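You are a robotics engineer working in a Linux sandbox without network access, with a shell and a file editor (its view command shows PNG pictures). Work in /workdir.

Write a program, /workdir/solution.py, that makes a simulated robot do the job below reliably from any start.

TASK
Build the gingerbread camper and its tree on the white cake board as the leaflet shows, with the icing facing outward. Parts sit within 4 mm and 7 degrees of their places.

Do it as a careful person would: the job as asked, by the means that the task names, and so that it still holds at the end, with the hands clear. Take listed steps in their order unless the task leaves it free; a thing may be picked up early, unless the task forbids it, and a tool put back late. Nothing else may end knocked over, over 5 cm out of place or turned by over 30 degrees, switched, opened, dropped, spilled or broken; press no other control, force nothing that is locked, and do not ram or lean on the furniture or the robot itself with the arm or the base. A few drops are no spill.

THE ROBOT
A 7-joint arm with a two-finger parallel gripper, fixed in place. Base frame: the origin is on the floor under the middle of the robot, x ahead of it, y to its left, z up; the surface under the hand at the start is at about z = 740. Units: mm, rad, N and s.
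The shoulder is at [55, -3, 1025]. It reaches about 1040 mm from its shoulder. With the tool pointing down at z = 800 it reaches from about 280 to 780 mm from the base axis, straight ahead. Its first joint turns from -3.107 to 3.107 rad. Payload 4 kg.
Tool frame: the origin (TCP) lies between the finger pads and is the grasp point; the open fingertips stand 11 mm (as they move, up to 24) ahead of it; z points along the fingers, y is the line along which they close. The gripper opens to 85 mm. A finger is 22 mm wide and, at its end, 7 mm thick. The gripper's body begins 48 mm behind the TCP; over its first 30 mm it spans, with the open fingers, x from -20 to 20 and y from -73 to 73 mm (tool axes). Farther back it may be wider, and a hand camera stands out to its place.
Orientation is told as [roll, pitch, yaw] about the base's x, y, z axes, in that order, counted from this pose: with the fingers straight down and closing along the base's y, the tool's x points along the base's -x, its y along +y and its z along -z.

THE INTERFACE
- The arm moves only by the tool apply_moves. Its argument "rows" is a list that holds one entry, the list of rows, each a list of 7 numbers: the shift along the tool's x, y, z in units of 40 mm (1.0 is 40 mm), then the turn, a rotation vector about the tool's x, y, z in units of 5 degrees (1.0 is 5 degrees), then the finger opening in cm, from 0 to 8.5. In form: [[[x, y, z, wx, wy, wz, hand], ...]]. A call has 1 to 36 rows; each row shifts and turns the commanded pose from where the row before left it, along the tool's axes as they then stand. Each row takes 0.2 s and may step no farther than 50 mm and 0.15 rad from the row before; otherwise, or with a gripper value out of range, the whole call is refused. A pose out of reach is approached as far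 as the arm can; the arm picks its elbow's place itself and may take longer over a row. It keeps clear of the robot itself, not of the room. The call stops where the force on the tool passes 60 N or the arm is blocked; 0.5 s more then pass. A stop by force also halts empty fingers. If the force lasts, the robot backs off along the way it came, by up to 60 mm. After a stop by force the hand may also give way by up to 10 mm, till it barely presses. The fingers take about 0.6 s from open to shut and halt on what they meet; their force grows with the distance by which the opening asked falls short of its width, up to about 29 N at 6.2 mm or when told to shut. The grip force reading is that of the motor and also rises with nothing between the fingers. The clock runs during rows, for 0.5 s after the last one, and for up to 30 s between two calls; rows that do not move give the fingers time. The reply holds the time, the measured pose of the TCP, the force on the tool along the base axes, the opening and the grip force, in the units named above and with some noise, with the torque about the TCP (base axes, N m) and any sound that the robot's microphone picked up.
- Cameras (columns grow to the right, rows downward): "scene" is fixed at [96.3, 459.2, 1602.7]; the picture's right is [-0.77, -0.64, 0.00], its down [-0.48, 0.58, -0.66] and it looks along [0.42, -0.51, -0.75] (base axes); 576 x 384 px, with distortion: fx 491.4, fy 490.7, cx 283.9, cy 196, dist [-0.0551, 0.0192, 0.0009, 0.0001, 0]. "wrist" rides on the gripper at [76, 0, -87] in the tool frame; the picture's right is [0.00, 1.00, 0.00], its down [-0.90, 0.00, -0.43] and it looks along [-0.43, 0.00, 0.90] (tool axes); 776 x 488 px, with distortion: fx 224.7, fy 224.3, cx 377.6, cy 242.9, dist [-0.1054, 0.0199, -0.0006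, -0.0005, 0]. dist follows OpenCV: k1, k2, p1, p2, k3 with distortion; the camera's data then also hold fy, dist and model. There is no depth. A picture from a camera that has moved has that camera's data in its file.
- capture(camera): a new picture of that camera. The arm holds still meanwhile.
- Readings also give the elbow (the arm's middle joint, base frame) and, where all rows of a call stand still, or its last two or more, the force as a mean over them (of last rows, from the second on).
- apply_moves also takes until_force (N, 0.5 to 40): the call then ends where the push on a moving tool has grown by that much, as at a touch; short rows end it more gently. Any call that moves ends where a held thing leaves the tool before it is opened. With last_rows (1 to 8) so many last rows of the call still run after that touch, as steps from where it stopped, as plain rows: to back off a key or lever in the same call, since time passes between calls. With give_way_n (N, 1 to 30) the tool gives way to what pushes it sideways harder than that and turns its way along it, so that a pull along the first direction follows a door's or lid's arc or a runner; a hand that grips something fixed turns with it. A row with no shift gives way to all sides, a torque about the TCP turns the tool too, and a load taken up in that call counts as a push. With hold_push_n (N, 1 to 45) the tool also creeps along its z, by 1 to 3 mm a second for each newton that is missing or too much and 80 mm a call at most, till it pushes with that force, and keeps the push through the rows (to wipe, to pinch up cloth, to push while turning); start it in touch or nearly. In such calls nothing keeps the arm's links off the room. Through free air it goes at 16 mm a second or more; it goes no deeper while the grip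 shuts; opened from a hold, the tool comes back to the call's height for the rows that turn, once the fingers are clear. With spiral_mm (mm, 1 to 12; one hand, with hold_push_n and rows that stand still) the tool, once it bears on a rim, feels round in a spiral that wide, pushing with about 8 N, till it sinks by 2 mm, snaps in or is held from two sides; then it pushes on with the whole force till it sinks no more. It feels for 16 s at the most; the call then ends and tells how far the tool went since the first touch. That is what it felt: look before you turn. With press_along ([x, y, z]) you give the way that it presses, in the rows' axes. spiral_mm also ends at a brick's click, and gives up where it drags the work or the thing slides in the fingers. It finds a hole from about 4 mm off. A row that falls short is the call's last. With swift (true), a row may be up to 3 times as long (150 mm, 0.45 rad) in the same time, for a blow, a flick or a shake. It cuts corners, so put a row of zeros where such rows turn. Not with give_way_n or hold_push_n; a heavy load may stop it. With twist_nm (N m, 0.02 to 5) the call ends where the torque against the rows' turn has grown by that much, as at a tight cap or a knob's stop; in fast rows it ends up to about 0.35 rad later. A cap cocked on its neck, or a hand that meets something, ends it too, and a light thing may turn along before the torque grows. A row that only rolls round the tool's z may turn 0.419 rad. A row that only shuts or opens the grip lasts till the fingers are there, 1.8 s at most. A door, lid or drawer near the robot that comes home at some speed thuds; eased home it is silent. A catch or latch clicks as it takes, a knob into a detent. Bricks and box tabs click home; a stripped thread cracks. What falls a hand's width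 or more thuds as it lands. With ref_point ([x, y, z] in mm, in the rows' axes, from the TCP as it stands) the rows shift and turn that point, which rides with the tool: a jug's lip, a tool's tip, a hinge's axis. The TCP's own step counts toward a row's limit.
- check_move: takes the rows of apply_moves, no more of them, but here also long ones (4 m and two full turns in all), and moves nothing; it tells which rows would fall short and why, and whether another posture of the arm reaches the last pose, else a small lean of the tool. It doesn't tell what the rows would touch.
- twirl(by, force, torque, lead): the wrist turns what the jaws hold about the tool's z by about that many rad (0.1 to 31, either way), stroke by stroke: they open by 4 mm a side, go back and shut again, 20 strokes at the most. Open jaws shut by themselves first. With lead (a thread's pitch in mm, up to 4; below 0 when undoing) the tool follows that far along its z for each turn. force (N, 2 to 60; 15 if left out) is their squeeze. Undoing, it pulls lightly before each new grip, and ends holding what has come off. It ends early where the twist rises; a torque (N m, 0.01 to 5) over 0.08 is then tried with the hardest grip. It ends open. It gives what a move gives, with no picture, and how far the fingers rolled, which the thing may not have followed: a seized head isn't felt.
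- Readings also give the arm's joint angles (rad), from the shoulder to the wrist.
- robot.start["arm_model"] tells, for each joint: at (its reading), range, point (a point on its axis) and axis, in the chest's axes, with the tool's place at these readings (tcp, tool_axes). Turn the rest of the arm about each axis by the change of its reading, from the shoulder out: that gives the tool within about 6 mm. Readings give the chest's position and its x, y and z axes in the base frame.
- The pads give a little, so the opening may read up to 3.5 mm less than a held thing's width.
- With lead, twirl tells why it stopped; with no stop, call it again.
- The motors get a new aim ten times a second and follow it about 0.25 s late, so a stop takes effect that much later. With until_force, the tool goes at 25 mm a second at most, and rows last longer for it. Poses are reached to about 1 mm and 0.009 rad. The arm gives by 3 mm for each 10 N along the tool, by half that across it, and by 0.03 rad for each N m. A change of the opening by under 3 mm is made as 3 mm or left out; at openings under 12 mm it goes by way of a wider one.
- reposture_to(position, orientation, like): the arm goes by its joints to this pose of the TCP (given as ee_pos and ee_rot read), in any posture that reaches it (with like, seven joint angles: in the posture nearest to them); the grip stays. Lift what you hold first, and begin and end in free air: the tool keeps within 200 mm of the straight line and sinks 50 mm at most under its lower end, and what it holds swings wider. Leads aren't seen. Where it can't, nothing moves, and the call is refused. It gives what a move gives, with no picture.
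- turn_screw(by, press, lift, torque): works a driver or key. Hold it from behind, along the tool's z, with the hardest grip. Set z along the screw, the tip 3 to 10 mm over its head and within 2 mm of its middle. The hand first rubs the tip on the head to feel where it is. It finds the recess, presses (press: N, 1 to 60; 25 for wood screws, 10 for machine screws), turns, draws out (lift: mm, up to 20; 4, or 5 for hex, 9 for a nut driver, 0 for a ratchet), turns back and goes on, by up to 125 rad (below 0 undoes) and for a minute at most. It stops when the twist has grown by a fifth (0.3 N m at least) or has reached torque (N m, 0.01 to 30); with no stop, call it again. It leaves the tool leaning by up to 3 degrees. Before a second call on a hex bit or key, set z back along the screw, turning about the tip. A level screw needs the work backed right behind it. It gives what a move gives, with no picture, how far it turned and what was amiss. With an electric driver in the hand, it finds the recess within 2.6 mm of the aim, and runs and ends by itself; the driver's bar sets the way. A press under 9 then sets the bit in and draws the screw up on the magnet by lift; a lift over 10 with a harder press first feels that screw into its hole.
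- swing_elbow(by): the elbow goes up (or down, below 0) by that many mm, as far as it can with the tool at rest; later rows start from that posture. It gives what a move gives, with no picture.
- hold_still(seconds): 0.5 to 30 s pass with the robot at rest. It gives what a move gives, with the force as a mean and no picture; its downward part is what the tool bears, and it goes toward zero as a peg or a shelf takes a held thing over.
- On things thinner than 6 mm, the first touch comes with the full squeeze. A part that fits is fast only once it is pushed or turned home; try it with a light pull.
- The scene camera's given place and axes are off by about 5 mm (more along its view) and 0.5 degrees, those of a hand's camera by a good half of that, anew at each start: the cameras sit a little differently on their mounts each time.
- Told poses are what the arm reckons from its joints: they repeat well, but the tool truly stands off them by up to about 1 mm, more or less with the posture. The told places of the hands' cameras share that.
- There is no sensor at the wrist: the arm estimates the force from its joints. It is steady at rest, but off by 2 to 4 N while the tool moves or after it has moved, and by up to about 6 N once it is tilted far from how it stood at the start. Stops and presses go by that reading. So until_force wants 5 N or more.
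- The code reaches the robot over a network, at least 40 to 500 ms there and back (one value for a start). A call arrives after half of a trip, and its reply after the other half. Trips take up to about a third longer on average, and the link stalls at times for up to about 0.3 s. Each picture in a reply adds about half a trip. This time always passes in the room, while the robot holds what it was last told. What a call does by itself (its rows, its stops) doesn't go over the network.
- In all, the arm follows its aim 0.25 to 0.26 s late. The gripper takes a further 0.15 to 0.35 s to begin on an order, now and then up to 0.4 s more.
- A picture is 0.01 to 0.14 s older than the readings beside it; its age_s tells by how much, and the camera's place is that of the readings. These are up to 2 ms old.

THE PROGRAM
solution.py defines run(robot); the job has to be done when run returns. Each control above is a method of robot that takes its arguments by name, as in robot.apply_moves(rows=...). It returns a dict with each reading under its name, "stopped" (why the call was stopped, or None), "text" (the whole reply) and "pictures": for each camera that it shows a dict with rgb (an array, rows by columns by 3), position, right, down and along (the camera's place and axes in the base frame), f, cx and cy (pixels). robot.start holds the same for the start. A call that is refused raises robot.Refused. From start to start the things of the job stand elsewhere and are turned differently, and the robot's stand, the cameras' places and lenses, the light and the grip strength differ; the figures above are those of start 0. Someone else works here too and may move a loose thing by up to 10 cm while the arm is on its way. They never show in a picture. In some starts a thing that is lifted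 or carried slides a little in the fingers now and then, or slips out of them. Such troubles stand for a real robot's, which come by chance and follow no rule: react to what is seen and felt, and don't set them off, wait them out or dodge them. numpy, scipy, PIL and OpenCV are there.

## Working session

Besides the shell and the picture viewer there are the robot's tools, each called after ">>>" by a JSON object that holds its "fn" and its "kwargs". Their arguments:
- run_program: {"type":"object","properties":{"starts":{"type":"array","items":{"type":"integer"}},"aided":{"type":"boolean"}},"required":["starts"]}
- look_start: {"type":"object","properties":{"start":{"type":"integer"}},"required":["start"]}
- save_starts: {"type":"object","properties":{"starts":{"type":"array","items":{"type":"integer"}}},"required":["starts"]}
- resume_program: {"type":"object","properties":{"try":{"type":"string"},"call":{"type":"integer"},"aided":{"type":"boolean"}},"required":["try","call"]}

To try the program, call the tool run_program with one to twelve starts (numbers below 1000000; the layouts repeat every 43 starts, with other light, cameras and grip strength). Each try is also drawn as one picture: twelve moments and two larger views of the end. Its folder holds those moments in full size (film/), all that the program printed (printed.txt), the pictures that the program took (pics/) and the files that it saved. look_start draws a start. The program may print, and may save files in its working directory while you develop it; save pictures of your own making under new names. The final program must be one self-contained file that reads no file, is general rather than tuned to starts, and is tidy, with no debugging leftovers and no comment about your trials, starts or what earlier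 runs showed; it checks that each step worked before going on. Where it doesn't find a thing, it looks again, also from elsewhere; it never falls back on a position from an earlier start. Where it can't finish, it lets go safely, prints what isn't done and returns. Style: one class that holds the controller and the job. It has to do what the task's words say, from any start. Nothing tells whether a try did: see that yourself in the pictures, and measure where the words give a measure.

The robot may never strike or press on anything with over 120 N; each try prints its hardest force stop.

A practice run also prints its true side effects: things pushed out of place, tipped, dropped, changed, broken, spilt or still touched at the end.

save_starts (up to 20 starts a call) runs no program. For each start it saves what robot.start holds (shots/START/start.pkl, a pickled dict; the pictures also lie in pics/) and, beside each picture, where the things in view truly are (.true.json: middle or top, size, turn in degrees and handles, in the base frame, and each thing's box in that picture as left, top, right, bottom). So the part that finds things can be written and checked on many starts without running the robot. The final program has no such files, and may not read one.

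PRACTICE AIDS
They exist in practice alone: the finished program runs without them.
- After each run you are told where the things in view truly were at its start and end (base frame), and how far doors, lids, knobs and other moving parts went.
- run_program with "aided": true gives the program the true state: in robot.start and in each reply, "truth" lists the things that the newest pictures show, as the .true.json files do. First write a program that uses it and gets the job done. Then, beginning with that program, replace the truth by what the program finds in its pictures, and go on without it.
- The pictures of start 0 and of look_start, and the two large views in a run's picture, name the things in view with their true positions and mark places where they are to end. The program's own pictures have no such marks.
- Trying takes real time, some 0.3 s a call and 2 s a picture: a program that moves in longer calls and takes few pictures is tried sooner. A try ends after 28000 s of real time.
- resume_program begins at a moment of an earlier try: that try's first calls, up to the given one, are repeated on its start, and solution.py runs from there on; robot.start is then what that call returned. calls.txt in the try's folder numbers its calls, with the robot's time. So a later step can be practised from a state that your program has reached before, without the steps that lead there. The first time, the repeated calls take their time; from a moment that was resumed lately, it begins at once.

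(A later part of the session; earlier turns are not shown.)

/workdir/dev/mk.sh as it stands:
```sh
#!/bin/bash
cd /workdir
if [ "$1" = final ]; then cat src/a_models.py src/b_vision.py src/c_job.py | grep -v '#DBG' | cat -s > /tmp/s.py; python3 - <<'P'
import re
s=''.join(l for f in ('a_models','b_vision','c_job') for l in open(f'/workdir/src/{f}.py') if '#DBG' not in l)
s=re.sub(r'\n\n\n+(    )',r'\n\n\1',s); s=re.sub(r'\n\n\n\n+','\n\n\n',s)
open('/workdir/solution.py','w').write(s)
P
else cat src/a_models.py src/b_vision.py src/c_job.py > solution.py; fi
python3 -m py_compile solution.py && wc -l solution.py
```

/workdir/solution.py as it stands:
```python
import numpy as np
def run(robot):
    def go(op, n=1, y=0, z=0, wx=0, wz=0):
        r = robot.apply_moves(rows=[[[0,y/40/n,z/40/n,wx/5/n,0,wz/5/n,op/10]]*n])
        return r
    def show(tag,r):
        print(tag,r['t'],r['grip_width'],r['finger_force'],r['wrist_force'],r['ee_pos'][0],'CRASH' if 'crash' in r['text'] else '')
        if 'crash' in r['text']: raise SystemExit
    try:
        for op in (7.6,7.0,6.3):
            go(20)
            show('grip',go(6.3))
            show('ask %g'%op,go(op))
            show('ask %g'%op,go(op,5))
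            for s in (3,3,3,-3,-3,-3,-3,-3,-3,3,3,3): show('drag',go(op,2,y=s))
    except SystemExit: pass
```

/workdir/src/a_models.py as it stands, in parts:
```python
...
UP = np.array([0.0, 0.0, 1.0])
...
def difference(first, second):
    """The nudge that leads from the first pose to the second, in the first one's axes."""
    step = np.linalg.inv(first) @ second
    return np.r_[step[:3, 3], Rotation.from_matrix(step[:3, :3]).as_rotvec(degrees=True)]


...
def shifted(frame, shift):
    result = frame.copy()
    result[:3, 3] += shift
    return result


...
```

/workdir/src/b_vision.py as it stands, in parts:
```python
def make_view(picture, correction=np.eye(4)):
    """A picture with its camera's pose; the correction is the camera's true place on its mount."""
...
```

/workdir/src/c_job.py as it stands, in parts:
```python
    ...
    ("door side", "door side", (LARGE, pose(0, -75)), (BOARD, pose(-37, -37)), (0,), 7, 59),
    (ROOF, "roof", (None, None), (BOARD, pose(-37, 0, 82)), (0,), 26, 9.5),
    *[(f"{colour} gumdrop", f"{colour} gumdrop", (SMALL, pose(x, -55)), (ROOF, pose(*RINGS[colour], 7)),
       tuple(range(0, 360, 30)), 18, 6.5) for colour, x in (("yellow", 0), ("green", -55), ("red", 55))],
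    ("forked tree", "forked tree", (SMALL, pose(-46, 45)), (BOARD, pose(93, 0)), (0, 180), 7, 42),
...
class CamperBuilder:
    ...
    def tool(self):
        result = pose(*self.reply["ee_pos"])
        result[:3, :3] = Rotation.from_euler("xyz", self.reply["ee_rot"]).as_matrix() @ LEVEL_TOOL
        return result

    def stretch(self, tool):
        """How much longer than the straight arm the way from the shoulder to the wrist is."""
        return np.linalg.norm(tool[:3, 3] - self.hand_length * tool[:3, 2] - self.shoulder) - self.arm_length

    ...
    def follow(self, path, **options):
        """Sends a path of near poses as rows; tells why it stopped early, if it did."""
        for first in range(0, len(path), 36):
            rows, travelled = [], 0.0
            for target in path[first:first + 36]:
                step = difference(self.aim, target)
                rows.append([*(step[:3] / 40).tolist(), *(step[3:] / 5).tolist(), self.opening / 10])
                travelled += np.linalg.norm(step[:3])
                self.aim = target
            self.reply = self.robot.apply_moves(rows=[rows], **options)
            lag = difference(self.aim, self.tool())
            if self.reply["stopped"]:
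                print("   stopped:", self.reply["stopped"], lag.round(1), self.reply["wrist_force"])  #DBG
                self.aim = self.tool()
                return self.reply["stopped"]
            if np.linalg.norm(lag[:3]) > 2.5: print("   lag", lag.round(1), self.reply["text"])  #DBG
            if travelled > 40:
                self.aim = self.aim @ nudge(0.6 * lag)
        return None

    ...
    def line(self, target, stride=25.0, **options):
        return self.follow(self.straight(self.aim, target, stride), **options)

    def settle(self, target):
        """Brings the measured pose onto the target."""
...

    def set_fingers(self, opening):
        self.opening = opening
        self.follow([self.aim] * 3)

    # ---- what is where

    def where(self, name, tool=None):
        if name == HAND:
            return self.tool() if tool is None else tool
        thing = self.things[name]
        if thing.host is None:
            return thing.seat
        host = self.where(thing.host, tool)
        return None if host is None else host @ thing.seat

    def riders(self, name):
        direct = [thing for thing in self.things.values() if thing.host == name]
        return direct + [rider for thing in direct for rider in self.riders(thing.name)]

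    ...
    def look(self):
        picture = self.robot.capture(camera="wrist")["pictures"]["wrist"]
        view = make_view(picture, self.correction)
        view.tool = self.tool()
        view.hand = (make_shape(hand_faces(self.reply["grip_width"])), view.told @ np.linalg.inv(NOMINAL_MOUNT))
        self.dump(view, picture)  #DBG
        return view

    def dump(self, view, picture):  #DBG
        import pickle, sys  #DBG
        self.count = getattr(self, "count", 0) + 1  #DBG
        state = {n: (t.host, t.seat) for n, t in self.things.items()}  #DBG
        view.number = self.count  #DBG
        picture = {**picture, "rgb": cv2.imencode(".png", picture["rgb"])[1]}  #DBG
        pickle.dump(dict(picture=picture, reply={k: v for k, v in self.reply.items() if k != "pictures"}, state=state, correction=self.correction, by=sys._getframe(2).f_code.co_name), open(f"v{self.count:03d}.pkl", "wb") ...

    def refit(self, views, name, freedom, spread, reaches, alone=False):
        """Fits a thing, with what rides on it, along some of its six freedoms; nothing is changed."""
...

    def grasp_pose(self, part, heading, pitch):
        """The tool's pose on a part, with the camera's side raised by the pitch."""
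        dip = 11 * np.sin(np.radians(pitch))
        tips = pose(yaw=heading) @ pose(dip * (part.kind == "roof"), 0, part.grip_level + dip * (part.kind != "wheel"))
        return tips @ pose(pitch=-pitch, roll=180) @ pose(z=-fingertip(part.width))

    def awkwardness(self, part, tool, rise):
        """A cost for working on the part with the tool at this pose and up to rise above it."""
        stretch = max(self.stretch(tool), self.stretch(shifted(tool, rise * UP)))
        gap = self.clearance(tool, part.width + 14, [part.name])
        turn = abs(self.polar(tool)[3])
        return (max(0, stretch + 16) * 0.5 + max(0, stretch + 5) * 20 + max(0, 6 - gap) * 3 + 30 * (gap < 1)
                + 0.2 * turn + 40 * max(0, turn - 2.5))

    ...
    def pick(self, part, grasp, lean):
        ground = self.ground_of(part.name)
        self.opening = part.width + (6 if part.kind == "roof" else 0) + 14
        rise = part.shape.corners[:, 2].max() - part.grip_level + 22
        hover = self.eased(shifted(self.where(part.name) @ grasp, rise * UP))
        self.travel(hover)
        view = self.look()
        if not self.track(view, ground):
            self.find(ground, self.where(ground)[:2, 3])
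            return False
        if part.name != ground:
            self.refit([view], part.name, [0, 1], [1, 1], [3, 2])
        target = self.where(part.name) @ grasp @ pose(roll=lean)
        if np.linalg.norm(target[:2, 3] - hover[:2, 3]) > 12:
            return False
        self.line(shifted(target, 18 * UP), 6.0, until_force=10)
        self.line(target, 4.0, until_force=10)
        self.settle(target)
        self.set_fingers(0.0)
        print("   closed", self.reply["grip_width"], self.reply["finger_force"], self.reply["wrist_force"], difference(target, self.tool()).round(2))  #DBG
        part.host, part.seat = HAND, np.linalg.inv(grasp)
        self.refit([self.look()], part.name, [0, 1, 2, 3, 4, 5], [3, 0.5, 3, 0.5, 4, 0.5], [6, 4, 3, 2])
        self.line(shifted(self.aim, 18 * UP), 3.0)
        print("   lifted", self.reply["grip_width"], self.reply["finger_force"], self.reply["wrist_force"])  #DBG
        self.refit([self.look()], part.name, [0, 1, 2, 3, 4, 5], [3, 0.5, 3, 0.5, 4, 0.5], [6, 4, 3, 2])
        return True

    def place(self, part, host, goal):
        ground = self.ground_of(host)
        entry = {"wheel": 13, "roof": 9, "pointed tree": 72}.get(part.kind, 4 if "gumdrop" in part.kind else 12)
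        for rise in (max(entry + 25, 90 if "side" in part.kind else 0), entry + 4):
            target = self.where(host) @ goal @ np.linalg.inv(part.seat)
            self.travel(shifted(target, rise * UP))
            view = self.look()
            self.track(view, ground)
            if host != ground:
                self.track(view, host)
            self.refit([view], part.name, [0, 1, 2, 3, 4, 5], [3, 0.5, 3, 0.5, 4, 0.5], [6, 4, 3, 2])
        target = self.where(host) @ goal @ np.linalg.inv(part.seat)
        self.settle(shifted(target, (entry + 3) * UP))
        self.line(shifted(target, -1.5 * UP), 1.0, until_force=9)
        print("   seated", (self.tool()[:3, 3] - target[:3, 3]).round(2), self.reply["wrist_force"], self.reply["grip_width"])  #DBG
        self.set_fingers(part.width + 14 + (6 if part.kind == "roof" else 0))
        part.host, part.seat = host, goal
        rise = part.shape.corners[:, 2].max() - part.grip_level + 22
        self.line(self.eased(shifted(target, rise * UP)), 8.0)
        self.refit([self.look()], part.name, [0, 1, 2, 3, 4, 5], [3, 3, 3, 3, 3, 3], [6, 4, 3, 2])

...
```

>>> {"fn": "resume_program", "kwargs": {"try": "005_start0", "call": 71}}

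```text
start 0: the program ran to its end; ended at 187 s after 37 calls; force stops 0; side effects: gb wheel0 broken; gb end1 broken; gb wheel1 broken; picture: runs/013_start0/film.png
truly, at the start (base frame, mm): slotted cake board middle [482.0, -109.0, 751.0], turned -18.0 degrees; door side cookie middle [454.0, 194.0, 801.0], turned -72.0 degrees; window side cookie middle [525.0, 218.0, 801.0], turned 108.0 degrees; end wall cookie middle [581.0, 287.0, 793.0], turned -72.0 degrees; chocolate wheel cookie middle [365.0, -360.0, 771.0], turned -93.0 degrees; end wall cookie middle [611.0, 196.0, 793.0], turned -72.0 degrees; chocolate wheel cookie middle [360.0, -452.0, 771.0], turned -93.0 degrees; roof cookie middle [569.0, -335.0, 751.0], turned 179.0 degrees; red gumdrop middle [314.0, -458.0, 772.0], turned -93.0 degrees; green gumdrop middle [321.0, -349.0, 772.0], turned -93.0 degrees; yellow gumdrop middle [318.0, -404.0, 772.0], turned -93.0 degrees; forked tree cookie middle [420.0, -364.0, 792.0], turned -93.0 degrees; pointed tree cookie middle [415.0, -456.0, 796.0], turned -93.0 degrees; small cookie holder middle [373.0, -407.0, 751.0], turned -93.0 degrees
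truly, at the end (base frame, mm): slotted cake board middle [482.0, -109.0, 751.0], turned -18.0 degrees; door side cookie middle [454.0, 194.0, 801.0], turned -72.0 degrees; window side cookie middle [525.0, 218.0, 801.0], turned 109.0 degrees; end wall cookie middle [580.0, 287.0, 793.0], turned -71.0 degrees; chocolate wheel cookie middle [-8101.0, 1947.0, -60000.0], turned -94.0 degrees; end wall cookie middle [-8100.0, 2947.0, -59969.0], turned -71.0 degrees; chocolate wheel cookie middle [-8102.0, 3947.0, -60000.0], turned -93.0 degrees; roof cookie middle [569.0, -335.0, 751.0], turned 179.0 degrees; red gumdrop middle [315.0, -458.0, 772.0], turned -94.0 degrees; green gumdrop middle [322.0, -349.0, 772.0], turned -94.0 degrees; yellow gumdrop middle [319.0, -404.0, 772.0], turned -94.0 degrees; forked tree cookie middle [421.0, -364.0, 792.0], turned -94.0 degrees; pointed tree cookie middle [416.0, -456.0, 796.0], turned -94.0 degrees; large cookie holder middle [525.0, 218.0, 751.0], turned -71.0 degrees; camping bowl middle [445.0, 410.0, 764.0], turned -90.0 degrees; camping bowl middle [545.0, 515.0, 764.0], turned -90.0 degrees
grip 145.6 7.0 0.0 [-0.4, 0.2, -0.5] 611.9 
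ask 7.6 146.4 7.0 0.0 [-0.4, 0.2, -0.5] 612.0 
ask 7.6 148.1 7.0 0.1 [-0.4, 0.2, -0.5] 612.0 
drag 149.1 7.7 0.3 [-0.7, -1.7, 0.3] 613.9 
drag 150.2 9.0 3.5 [-1.3, -1.7, -1.0] 616.5 
drag 151.2 9.6 5.6 [-2.5, -1.7, 1.1] 618.4 
drag 152.3 9.0 3.5 [-1.4, -2.8, 0.7] 616.8 
drag 153.3 7.7 0.8 [1.1, -2.1, -0.3] 614.2 
drag 154.3 7.0 0.0 [1.7, -1.1, -0.3] 612.0 
drag 155.3 7.7 0.4 [1.6, -1.0, -0.8] 609.4 
drag 156.4 9.0 3.9 [1.3, -0.1, -0.8] 606.2 
drag 157.4 9.6 5.7 [2.3, -0.8, 0.2] 604.4 
drag 158.5 9.0 3.5 [1.3, -1.2, -1.2] 606.4 
drag 159.5 7.7 1.4 [0.6, -2.1, -0.1] 608.9 
drag 160.6 7.0 0.1 [-1.6, -0.9, -0.6] 611.9 
grip 163.1 6.7 1.4 [-1.7, -0.9, -0.7] 611.9 
ask 7 164.0 6.7 0.9 [-1.7, -0.9, -0.8] 611.9 
ask 7 165.6 6.7 1.4 [-1.6, -0.9, -0.8] 611.9 
drag 166.7 7.7 2.2 [-2.3, -1.3, -0.1] 614.3 
drag 167.7 8.3 4.4 [-3.1, -3.0, -0.1] 616.3 
drag 169.6 13.1 2.8 [-0.1, 0.0, -0.8] 620.3 
drag 170.7 7.0 1.4 [-0.1, -0.6, -0.1] 617.5 
drag 171.7 6.7 1.0 [0.4, -1.1, 0.2] 614.8 
drag 172.8 8.0 3.1 [0.6, -0.7, 0.1] 612.5 
drag 173.8 9.0 4.2 [3.2, -0.4, -1.2] 610.4 
drag 175.8 7.7 1.6 [0.9, -0.1, -0.8] 606.8 
drag 176.4 7.7 1.6 [1.4, 0.5, -1.0] 606.3 
drag 177.5 7.0 0.1 [0.8, -1.0, -0.6] 608.9 
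drag 178.5 7.7 1.1 [-0.6, -2.2, -0.1] 611.3 
drag 180.1 16.3 0.8 [0.6, 0.6, -0.6] 615.5 
grip 182.8 7.0 19.0 [-4.0, -2.0, 0.4] 613.1 
ask 6.3 183.6 7.0 19.0 [-3.9, -2.1, 0.5] 613.2 
ask 6.3 185.2 7.0 19.3 [-3.9, -2.0, 0.4] 613.2 
drag 186.6 6.1 0.1 [0.5, -0.5, -1.7] 616.9 CRASH
```

```bash
cd /workdir; python3 - <<'E'
import re
p='src/c_job.py'; s=open(p).read()
s=s.replace('''    def set_fingers(self, opening):
        self.opening = opening
        self.follow([self.aim] * 3)
''','''    def set_fingers(self, opening):
        self.opening = opening
        self.follow([self.aim])

    def grip(self, width):
        """Closes only just onto a part, since a squeeze would crack it; true if the fingers hold it."""
        wide, asked = self.opening, width - 0.6
        for _ in range(9):
            self.set_fingers(asked)
            gap, force = self.reply["grip_width"], self.reply["finger_force"]
            print(f"   grip asked {asked:.2f} gap {gap} force {force}", self.reply["wrist_force"])  #DBG
            if force > 2.2:
                self.opening = asked + 1.0
                return True
            asked = min(asked, max(asked - 0.4, gap - 0.8))
            self.set_fingers(wide)
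        return False
''')
s=s.replace('''        self.set_fingers(0.0)
''','''        self.grip(self.width_of(part, grasp))
''')
s=s.replace('''    def grasp_pose(self''','''    def width_of(self, part, grasp):
        return part.width + (6 if part.kind == "roof" and abs(grasp[0, 1]) > 0.5 else 0)

    def grasp_pose(self''')
s=s.replace('(0,), 26, 9.5)','(0,), 28.6, 9.5)').replace('30)), 18, 6.5)','30)), 18.6, 6.5)')
s=s.replace('''        return (max(0, stretch + 16) * 0.5''','''        cramp = max(0, -400 - self.stretch(tool))
        return (cramp * 0.3 + max(0, cramp - 50) * 5 + max(0, stretch + 16) * 0.5''')
s=s.replace('''            lag = difference(self.aim, self.tool())
''','''            lag = difference(self.aim, self.tool())
            if "heard" in self.reply["text"]: print("   HEARD", [l for l in self.reply["text"].split("\\n") if "heard" in l], self.reply["t"])  #DBG
''')
s=s.replace('''print("   lag", lag.round(1), self.reply["text"])''','''print("   lag", lag.round(1), [l for l in self.reply["text"].split("\\n") if "reach" in l], self.reply["joint angles"])''')
s=s.replace('''        picture = self.robot.capture(camera="wrist")["pictures"]["wrist"]
''','''        picture = self.robot.capture(camera="wrist")["pictures"]["wrist"]
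''')
s=s.replace('''        picture = self.robot.capture(camera="wrist")["pictures"]["wrist"]
        view = make_view(picture, self.correction)''','''        reply = self.robot.capture(camera="wrist")
        picture = reply["pictures"]["wrist"]
        self.truth = reply.get("truth")  #DBG
        view = make_view(picture, self.correction)''')
s=s.replace('state=state, correction','truth=self.truth, state=state, correction')
s=s.replace('''        self.line(shifted(target, -1.5 * UP), 1.0, until_force=9)
''','''        self.line(target, 1.5, until_force=12)
        self.settle(target)
        self.refit([self.look()], part.name, [0, 1, 2, 3, 4, 5], [3, 0.5, 3, 0.5, 4, 0.5], [6, 4, 3, 2])
''')
open(p,'w').write(s)
E
dev/mk.sh
```

```text
940 solution.py
```

>>> {"fn": "run_program", "kwargs": {"starts": [0], "aided": true}}

```text
start 0: the program ran to its end; ended at 539 s after 366 calls; force stops 0; side effects: gb wheel0 broken; picture: runs/014_start0/film.png
truly, at the start (base frame, mm): slotted cake board middle [482.0, -109.0, 751.0], turned -18.0 degrees; door side cookie middle [454.0, 194.0, 801.0], turned -72.0 degrees; window side cookie middle [525.0, 218.0, 801.0], turned 108.0 degrees; end wall cookie middle [581.0, 287.0, 793.0], turned -72.0 degrees; chocolate wheel cookie middle [365.0, -360.0, 771.0], turned -93.0 degrees; end wall cookie middle [611.0, 196.0, 793.0], turned -72.0 degrees; chocolate wheel cookie middle [360.0, -452.0, 771.0], turned -93.0 degrees; roof cookie middle [569.0, -335.0, 751.0], turned 179.0 degrees; red gumdrop middle [314.0, -458.0, 772.0], turned -93.0 degrees; green gumdrop middle [321.0, -349.0, 772.0], turned -93.0 degrees; yellow gumdrop middle [318.0, -404.0, 772.0], turned -93.0 degrees;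 forked tree cookie middle [420.0, -364.0, 792.0], turned -93.0 degrees; pointed tree cookie middle [415.0, -456.0, 796.0], turned -93.0 degrees; small cookie holder middle [373.0, -407.0, 751.0], turned -93.0 degrees
truly, at the end (base frame, mm): slotted cake board middle [482.0, -109.0, 751.0], turned -18.0 degrees; door side cookie middle [436.0, -134.0, 801.0], turned -18.0 degrees; window side cookie middle [459.0, -63.0, 801.0], turned 162.0 degrees; chocolate wheel cookie middle [-8101.0, 1947.0, -60000.0], turned -94.0 degrees; end wall cookie middle [388.0, -79.0, 793.0], turned -108.0 degrees; chocolate wheel cookie middle [361.0, -453.0, 771.0], turned -93.0 degrees; roof cookie middle [448.0, -100.0, 855.0], turned -18.0 degrees; red gumdrop middle [401.0, -86.0, 861.0], turned -47.0 degrees; green gumdrop middle [489.0, -137.0, 861.0], turned -47.0 degrees; yellow gumdrop middle [503.0, -95.0, 861.0], turned -47.0 degrees; forked tree cookie middle [571.0, -138.0, 792.0], turned -18.0 degrees; pointed tree cookie middle [571.0, -138.0, 809.0], turned 72.0 degrees; small cookie holder middle [373.0, -407.0, 751.0], turned -93.0 degrees; leaflet middle [787.0, -144.0, 873.0], turned -89.0 degrees
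0.70 area 1590
   lifted 6.7 2.2 [1.8, -1.8, -1.5]
   v82 fit forked tree: [-0.29 -0.04  0.44 -0.   -1.39 -0.03] +-[0.6  0.3  2.48 0.37 1.77 0.45] share 0.78 n 35 colour 0.67 area 1622
   v83 fit cake board: [ 0.46 -0.3   0.09] +-[0.12 0.17 0.1 ] share 0.94 n 260 colour 0.83 area 19125
   v83 fit forked tree: [-0.5  -0.51  0.29  0.2  -1.67 -0.24] +-[0.59 0.29 2.39 0.36 1.76 0.45] share 0.86 n 38 colour 0.63 area 1608
   v84 fit cake board: [-0.09  0.06  0.04] +-[0.12 0.18 0.1 ] share 0.97 n 224 colour 0.84 area 20493
   v84 fit forked tree: [-0.79 -0.47 -1.24  0.19 -2.17 -0.22] +-[0.52 0.29 1.61 0.37 1.34 0.45] share 0.91 n 41 colour 0.67 area 1578
   v85 fit forked tree: [-0.67 -0.17  0.52  0.08 -1.4  -0.07] +-[0.59 0.29 2.48 0.38 1.81 0.45] share 0.65 n 30 colour 0.66 area 1607
   seated [-0.09  0.14 -0.17] [0.5, -0.8, 1.8] 6.7
   v86 fit forked tree: [-0.83 -0.29 -0.73 -0.11  0.05 -0.09] +-[0.68 0.68 2.56 0.55 1.13 0.9 ] share 0.84 n 64 colour 0.77 area 864
STEP pointed tree 493.8
   plan pointed tree: cost 0.4 heading 0 pitch 0 lean 0 goal 0 stretch -143 -186
   v87 fit small holder: [0.4  0.04 0.01] +-[0.14 0.16 0.14] share 0.71 n 202 colour 0.88 area 15985
   v87 fit pointed tree: [ 0.03 -0.05] +-[0.39 0.21] share 0.54 n 27 colour 0.82 area 674
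   grip asked 6.40 gap 6.7 force 3.9 [0.8, -0.6, -1.1]
   closed 6.7 3.9 [0.8, -0.6, -1.1] [ 0.08 -0.44 -0.73  0.    0.23 -0.04]
   v88 fit pointed tree: [ 0.25  0.16 -0.12 -0.09  0.66  0.07] +-[2.72 0.38 2.74 0.37 2.07 0.49] share 0.42 n 14 colour 0.73 area 1098
   lifted 6.7 3.3 [0.5, -0.1, -2.4]
   v89 fit pointed tree: [ 4.49  0.18 -0.39  0.05 -2.12  0.12] +-[0.64 0.36 2.65 0.34 1.24 0.48] share 0.71 n 32 colour 0.69 area 1253
   v90 fit cake board: [ 0.12  0.83 -0.07] +-[0.08 0.07 0.06] share 0.68 n 923 colour 0.73 area 29929
   v90 fit pointed tree: [-1.35 -0.42 -0.14  0.33  1.26 -0.16] +-[0.68 0.37 2.65 0.34 1.11 0.48] share 0.91 n 28 colour 0.60 area 1172
   v91 fit cake board: [ 0.17 -0.1   0.02] +-[0.07 0.06 0.05] share 0.68 n 976 colour 0.76 area 34431
   v91 fit pointed tree: [-1.72 -0.26 -0.1   0.11  1.22 -0.12] +-[0.68 0.35 2.66 0.32 1.11 0.47] share 0.91 n 26 colour 0.60 area 1188
   v92 fit pointed tree: [-1.9  -0.24  0.11  0.03  0.88 -0.13] +-[0.72 0.32 2.8  0.48 1.19 0.46] share 0.68 n 21 colour 0.64 area 1168
   seated [-0.08  0.2   0.03] [0.9, -1.1, 2.8] 6.7
   v93 fit pointed tree: [-1.4  -0.48 -0.37 -0.2   0.63 -0.04] +-[0.74 1.41 2.79 0.84 0.85 2.32] share 0.81 n 34 colour 0.79 area 729
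```

```bash
cd /workdir; grep -v -E " fit " runs/014_start0/printed.txt | cut -c1-170
```

```text
   search cake board: [ 489.8 -104.8  762.     0.     0.   -17.5] merit 0.84
   search large holder: [529.4 220.6 762.    0.    0.  -71.1] merit 0.61
   search small holder: [ 382.1 -401.3  762.    -0.    -0.   -93. ] merit 0.62
   search roof: [ 576.8 -328.5  740.     0.     0.   179.5] merit 0.47
   search cake board: [ 486.8 -109.   762.     0.     0.   -17.9] merit 0.47
calibration [-0.78  1.54 -6.57 -0.24  0.06 -0.03 -3.69 -1.9   0.07] [0.2  0.22 0.11 0.05 0.04 0.04 0.04 0.03 0.04] 0.9976720984369803
   search large holder: [525.3 217.5 762.    0.    0.  -71.6] merit 0.63
   search small holder: [ 373.  -407.3  762.    -0.    -0.   -93.4] merit 0.74
   search roof: [ 569.2 -335.1  740.     0.     0.   179. ] merit 0.73
STEP first wheel 55.9
   plan first wheel: cost 17.9 heading 0 pitch 0 lean 4 goal 1 stretch -256 -342
   HEARD ['heard: crash'] 68.5
   grip asked 10.40 gap 12.2 force 26.3 [1.4, -0.8, -0.1]
   closed 12.2 26.3 [1.4, -0.8, -0.1] [-0.25 -0.49 -0.45  0.3   0.12  0.12]
   lifted 10.9 0.1 [-1.2, -0.4, -1.6]
   seated [0.24 0.04 0.38] [-0.5, -0.6, 0.2] 10.9
STEP second wheel 87.4
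   plan second wheel: cost 33.3 heading 0 pitch 30 lean 4 goal 1 stretch -312 -190
   grip asked 10.40 gap 11.5 force 0.9 [-1.8, 0.2, -1.4]
   grip asked 10.40 gap 11.2 force 2.5 [-2.6, -0.2, -0.9]
   closed 11.2 2.5 [-2.6, -0.2, -0.9] [-0.29  0.27 -0.4  -0.47  0.02 -0.07]
   lifted 11.2 0.1 [-1.5, -0.1, -1.1]
   seated [-0.23 -0.3  -0.12] [-0.6, 0.0, 2.1] 11.2
STEP rear wall 127.3
   plan rear wall: cost 0.6 heading 180 pitch 0 lean 0 goal 0 stretch -139 -379
   grip asked 6.40 gap 6.7 force 1.8 [-0.6, -0.2, -0.1]
   grip asked 6.00 gap 6.7 force 2.7 [-0.6, -0.1, 0.1]
   closed 6.7 2.7 [-0.6, -0.1, 0.1] [ 0.44  0.45 -0.33  0.17  0.23  0.08]
   lifted 6.7 3.2 [0.3, -0.5, -1.8]
   seated [ 0.02 -0.16  0.03] [0.2, -1.4, 1.7] 6.7
STEP front wall 170.7
   plan front wall: cost 0.6 heading 180 pitch 0 lean 0 goal 0 stretch -130 -259
   grip asked 6.40 gap 6.7 force 3.1 [-0.2, -0.4, 0.0]
   closed 6.7 3.1 [-0.2, -0.4, 0.0] [ 0.21  0.15 -0.13  0.11  0.11 -0.05]
   lifted 6.7 3.6 [-0.7, -1.0, -0.5]
   seated [-0.48  0.04  0.03] [0.3, -0.4, 0.3] 6.7
STEP window side 207.6
   plan window side: cost 0.4 heading 180 pitch 0 lean 0 goal 0 stretch -205 -311
   grip asked 6.40 gap 6.7 force 3.8 [-0.4, -0.6, -1.2]
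   closed 6.7 3.8 [-0.4, -0.6, -1.2] [ 0.13 -0.09 -0.43 -0.   -0.23 -0.27]
   lifted 6.7 3.6 [0.1, -1.8, -0.9]
   seated [0.03 0.33 0.23] [-0.7, -0.8, 3.2] 6.7
STEP door side 241.8
   plan door side: cost 0.3 heading 0 pitch 0 lean 0 goal 0 stretch -278 -315
   grip asked 6.40 gap 6.7 force 2.8 [-0.6, -0.1, -1.3]
   closed 6.7 2.8 [-0.6, -0.1, -1.3] [-0.28  0.41  0.17  0.11 -0.17 -0.01]
   lifted 6.7 3.3 [-0.5, -0.7, -2.4]
   seated [ 0.37 -0.12  0.13] [0.3, -0.9, -0.7] 6.7
STEP roof 277.6
   plan roof: cost 1.5 heading 90 pitch 0 lean 0 goal 0 stretch -123 -304
   grip asked 34.00 gap 33.9 force 0.3 [0.7, -0.9, -1.4]
   grip asked 33.60 gap 33.9 force 0.6 [0.7, -0.8, -1.6]
   grip asked 33.20 gap 33.9 force 1.9 [0.8, -0.8, -1.5]
   grip asked 33.10 gap 33.9 force 3.2 [0.9, -0.8, -1.5]
   closed 33.9 3.2 [0.9, -0.8, -1.5] [ 0.93 -0.21 -0.05  0.11 -0.17 -0.24]
   lifted 33.9 3.0 [-0.3, 0.1, -2.4]
   seated [ 0.82 -0.57 -0.15] [-0.6, 0.3, -1.1] 33.9
STEP yellow gumdrop 319.7
   plan yellow gumdrop: cost 0.0 heading 30 pitch 0 lean 0 goal 11 stretch -250 -254
   grip asked 18.00 gap 17.9 force 0.1 [-0.2, -1.4, 0.0]
   grip asked 17.60 gap 17.9 force 0.0 [-0.2, -1.3, 0.0]
   grip asked 17.20 gap 16.6 force 0.0 [-0.2, -1.4, 0.0]
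   grip asked 16.80 gap 16.6 force 0.0 [-0.3, -1.3, -0.1]
   grip asked 16.40 gap 16.6 force 0.0 [-0.3, -1.3, -0.1]
   grip asked 16.00 gap 16.3 force 1.1 [-0.3, -1.3, -0.1]
   grip asked 15.60 gap 16.3 force 2.5 [-0.3, -1.3, -0.1]
   closed 16.3 2.5 [-0.3, -1.3, -0.1] [ 0.05 -0.32 -0.29  0.11  0.    0.26]
   lifted 16.3 2.1 [0.2, -0.8, -1.4]
   seated [0.13 0.23 0.29] [-0.4, -0.8, -0.9] 16.3
STEP green gumdrop 364.6
   plan green gumdrop: cost 0.0 heading 30 pitch 0 lean 0 goal 11 stretch -292 -255
   grip asked 18.00 gap 17.9 force 0.2 [-0.6, 0.7, -0.5]
   grip asked 17.60 gap 17.3 force 0.1 [-0.6, 0.7, -0.5]
   grip asked 17.20 gap 17.3 force 0.0 [-0.6, 0.7, -0.4]
   grip asked 16.80 gap 17.3 force 0.2 [-0.5, 0.7, -0.5]
   grip asked 16.50 gap 16.3 force 0.8 [-0.6, 0.7, -0.5]
   grip asked 16.10 gap 16.6 force 0.4 [-0.6, 0.6, -0.4]
   grip asked 15.80 gap 16.3 force 1.3 [-0.6, 0.6, -0.3]
   grip asked 15.50 gap 16.3 force 2.3 [-0.6, 0.6, -0.3]
   closed 16.3 2.3 [-0.6, 0.6, -0.3] [-0.03  0.05 -0.19  0.   -0.    0.03]
   lifted 16.3 2.6 [1.3, -1.0, 0.0]
   seated [-0.47  0.15 -0.11] [1.5, -0.4, 0.4] 16.3
STEP red gumdrop 411.3
   plan red gumdrop: cost 0.0 heading 30 pitch 0 lean 0 goal 11 stretch -204 -346
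   grip asked 18.00 gap 17.9 force 0.0 [1.1, 0.5, -0.6]
   grip asked 17.60 gap 17.9 force 0.2 [1.4, -0.6, -0.2]
   grip asked 17.20 gap 17.3 force 0.0 [1.4, -0.7, -0.2]
   grip asked 16.80 gap 17.3 force 0.1 [1.4, -0.6, -0.2]
   grip asked 16.50 gap 16.3 force 1.7 [1.4, -0.7, -0.3]
   grip asked 16.10 gap 16.6 force 0.4 [1.4, -0.7, -0.3]
   grip asked 15.80 gap 16.3 force 1.7 [1.4, -0.7, -0.3]
   grip asked 15.50 gap 16.3 force 2.5 [1.4, -0.7, -0.4]
   closed 16.3 2.5 [1.4, -0.7, -0.4] [-0.02  0.04  0.71 -0.23 -0.23 -0.03]
   lifted 16.3 2.2 [2.1, -0.4, -1.7]
   seated [ 0.12 -0.15 -0.11] [0.2, -0.9, -1.0] 16.3
STEP forked tree 458.0
   plan forked tree: cost 0.2 heading 0 pitch 0 lean 0 goal 0 stretch -211 -194
   grip asked 6.40 gap 6.7 force 1.3 [1.7, -0.2, -0.7]
   grip asked 6.00 gap 6.7 force 3.1 [1.7, -0.1, -0.7]
   closed 6.7 3.1 [1.7, -0.1, -0.7] [-0.17 -0.08 -0.13  0.29  0.11 -0.11]
   lifted 6.7 2.2 [1.8, -1.8, -1.5]
   seated [-0.09  0.14 -0.17] [0.5, -0.8, 1.8] 6.7
STEP pointed tree 493.8
   plan pointed tree: cost 0.4 heading 0 pitch 0 lean 0 goal 0 stretch -143 -186
   grip asked 6.40 gap 6.7 force 3.9 [0.8, -0.6, -1.1]
   closed 6.7 3.9 [0.8, -0.6, -1.1] [ 0.08 -0.44 -0.73  0.    0.23 -0.04]
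   lifted 6.7 3.3 [0.5, -0.1, -2.4]
   seated [-0.08  0.2   0.03] [0.9, -1.1, 2.8] 6.7
```

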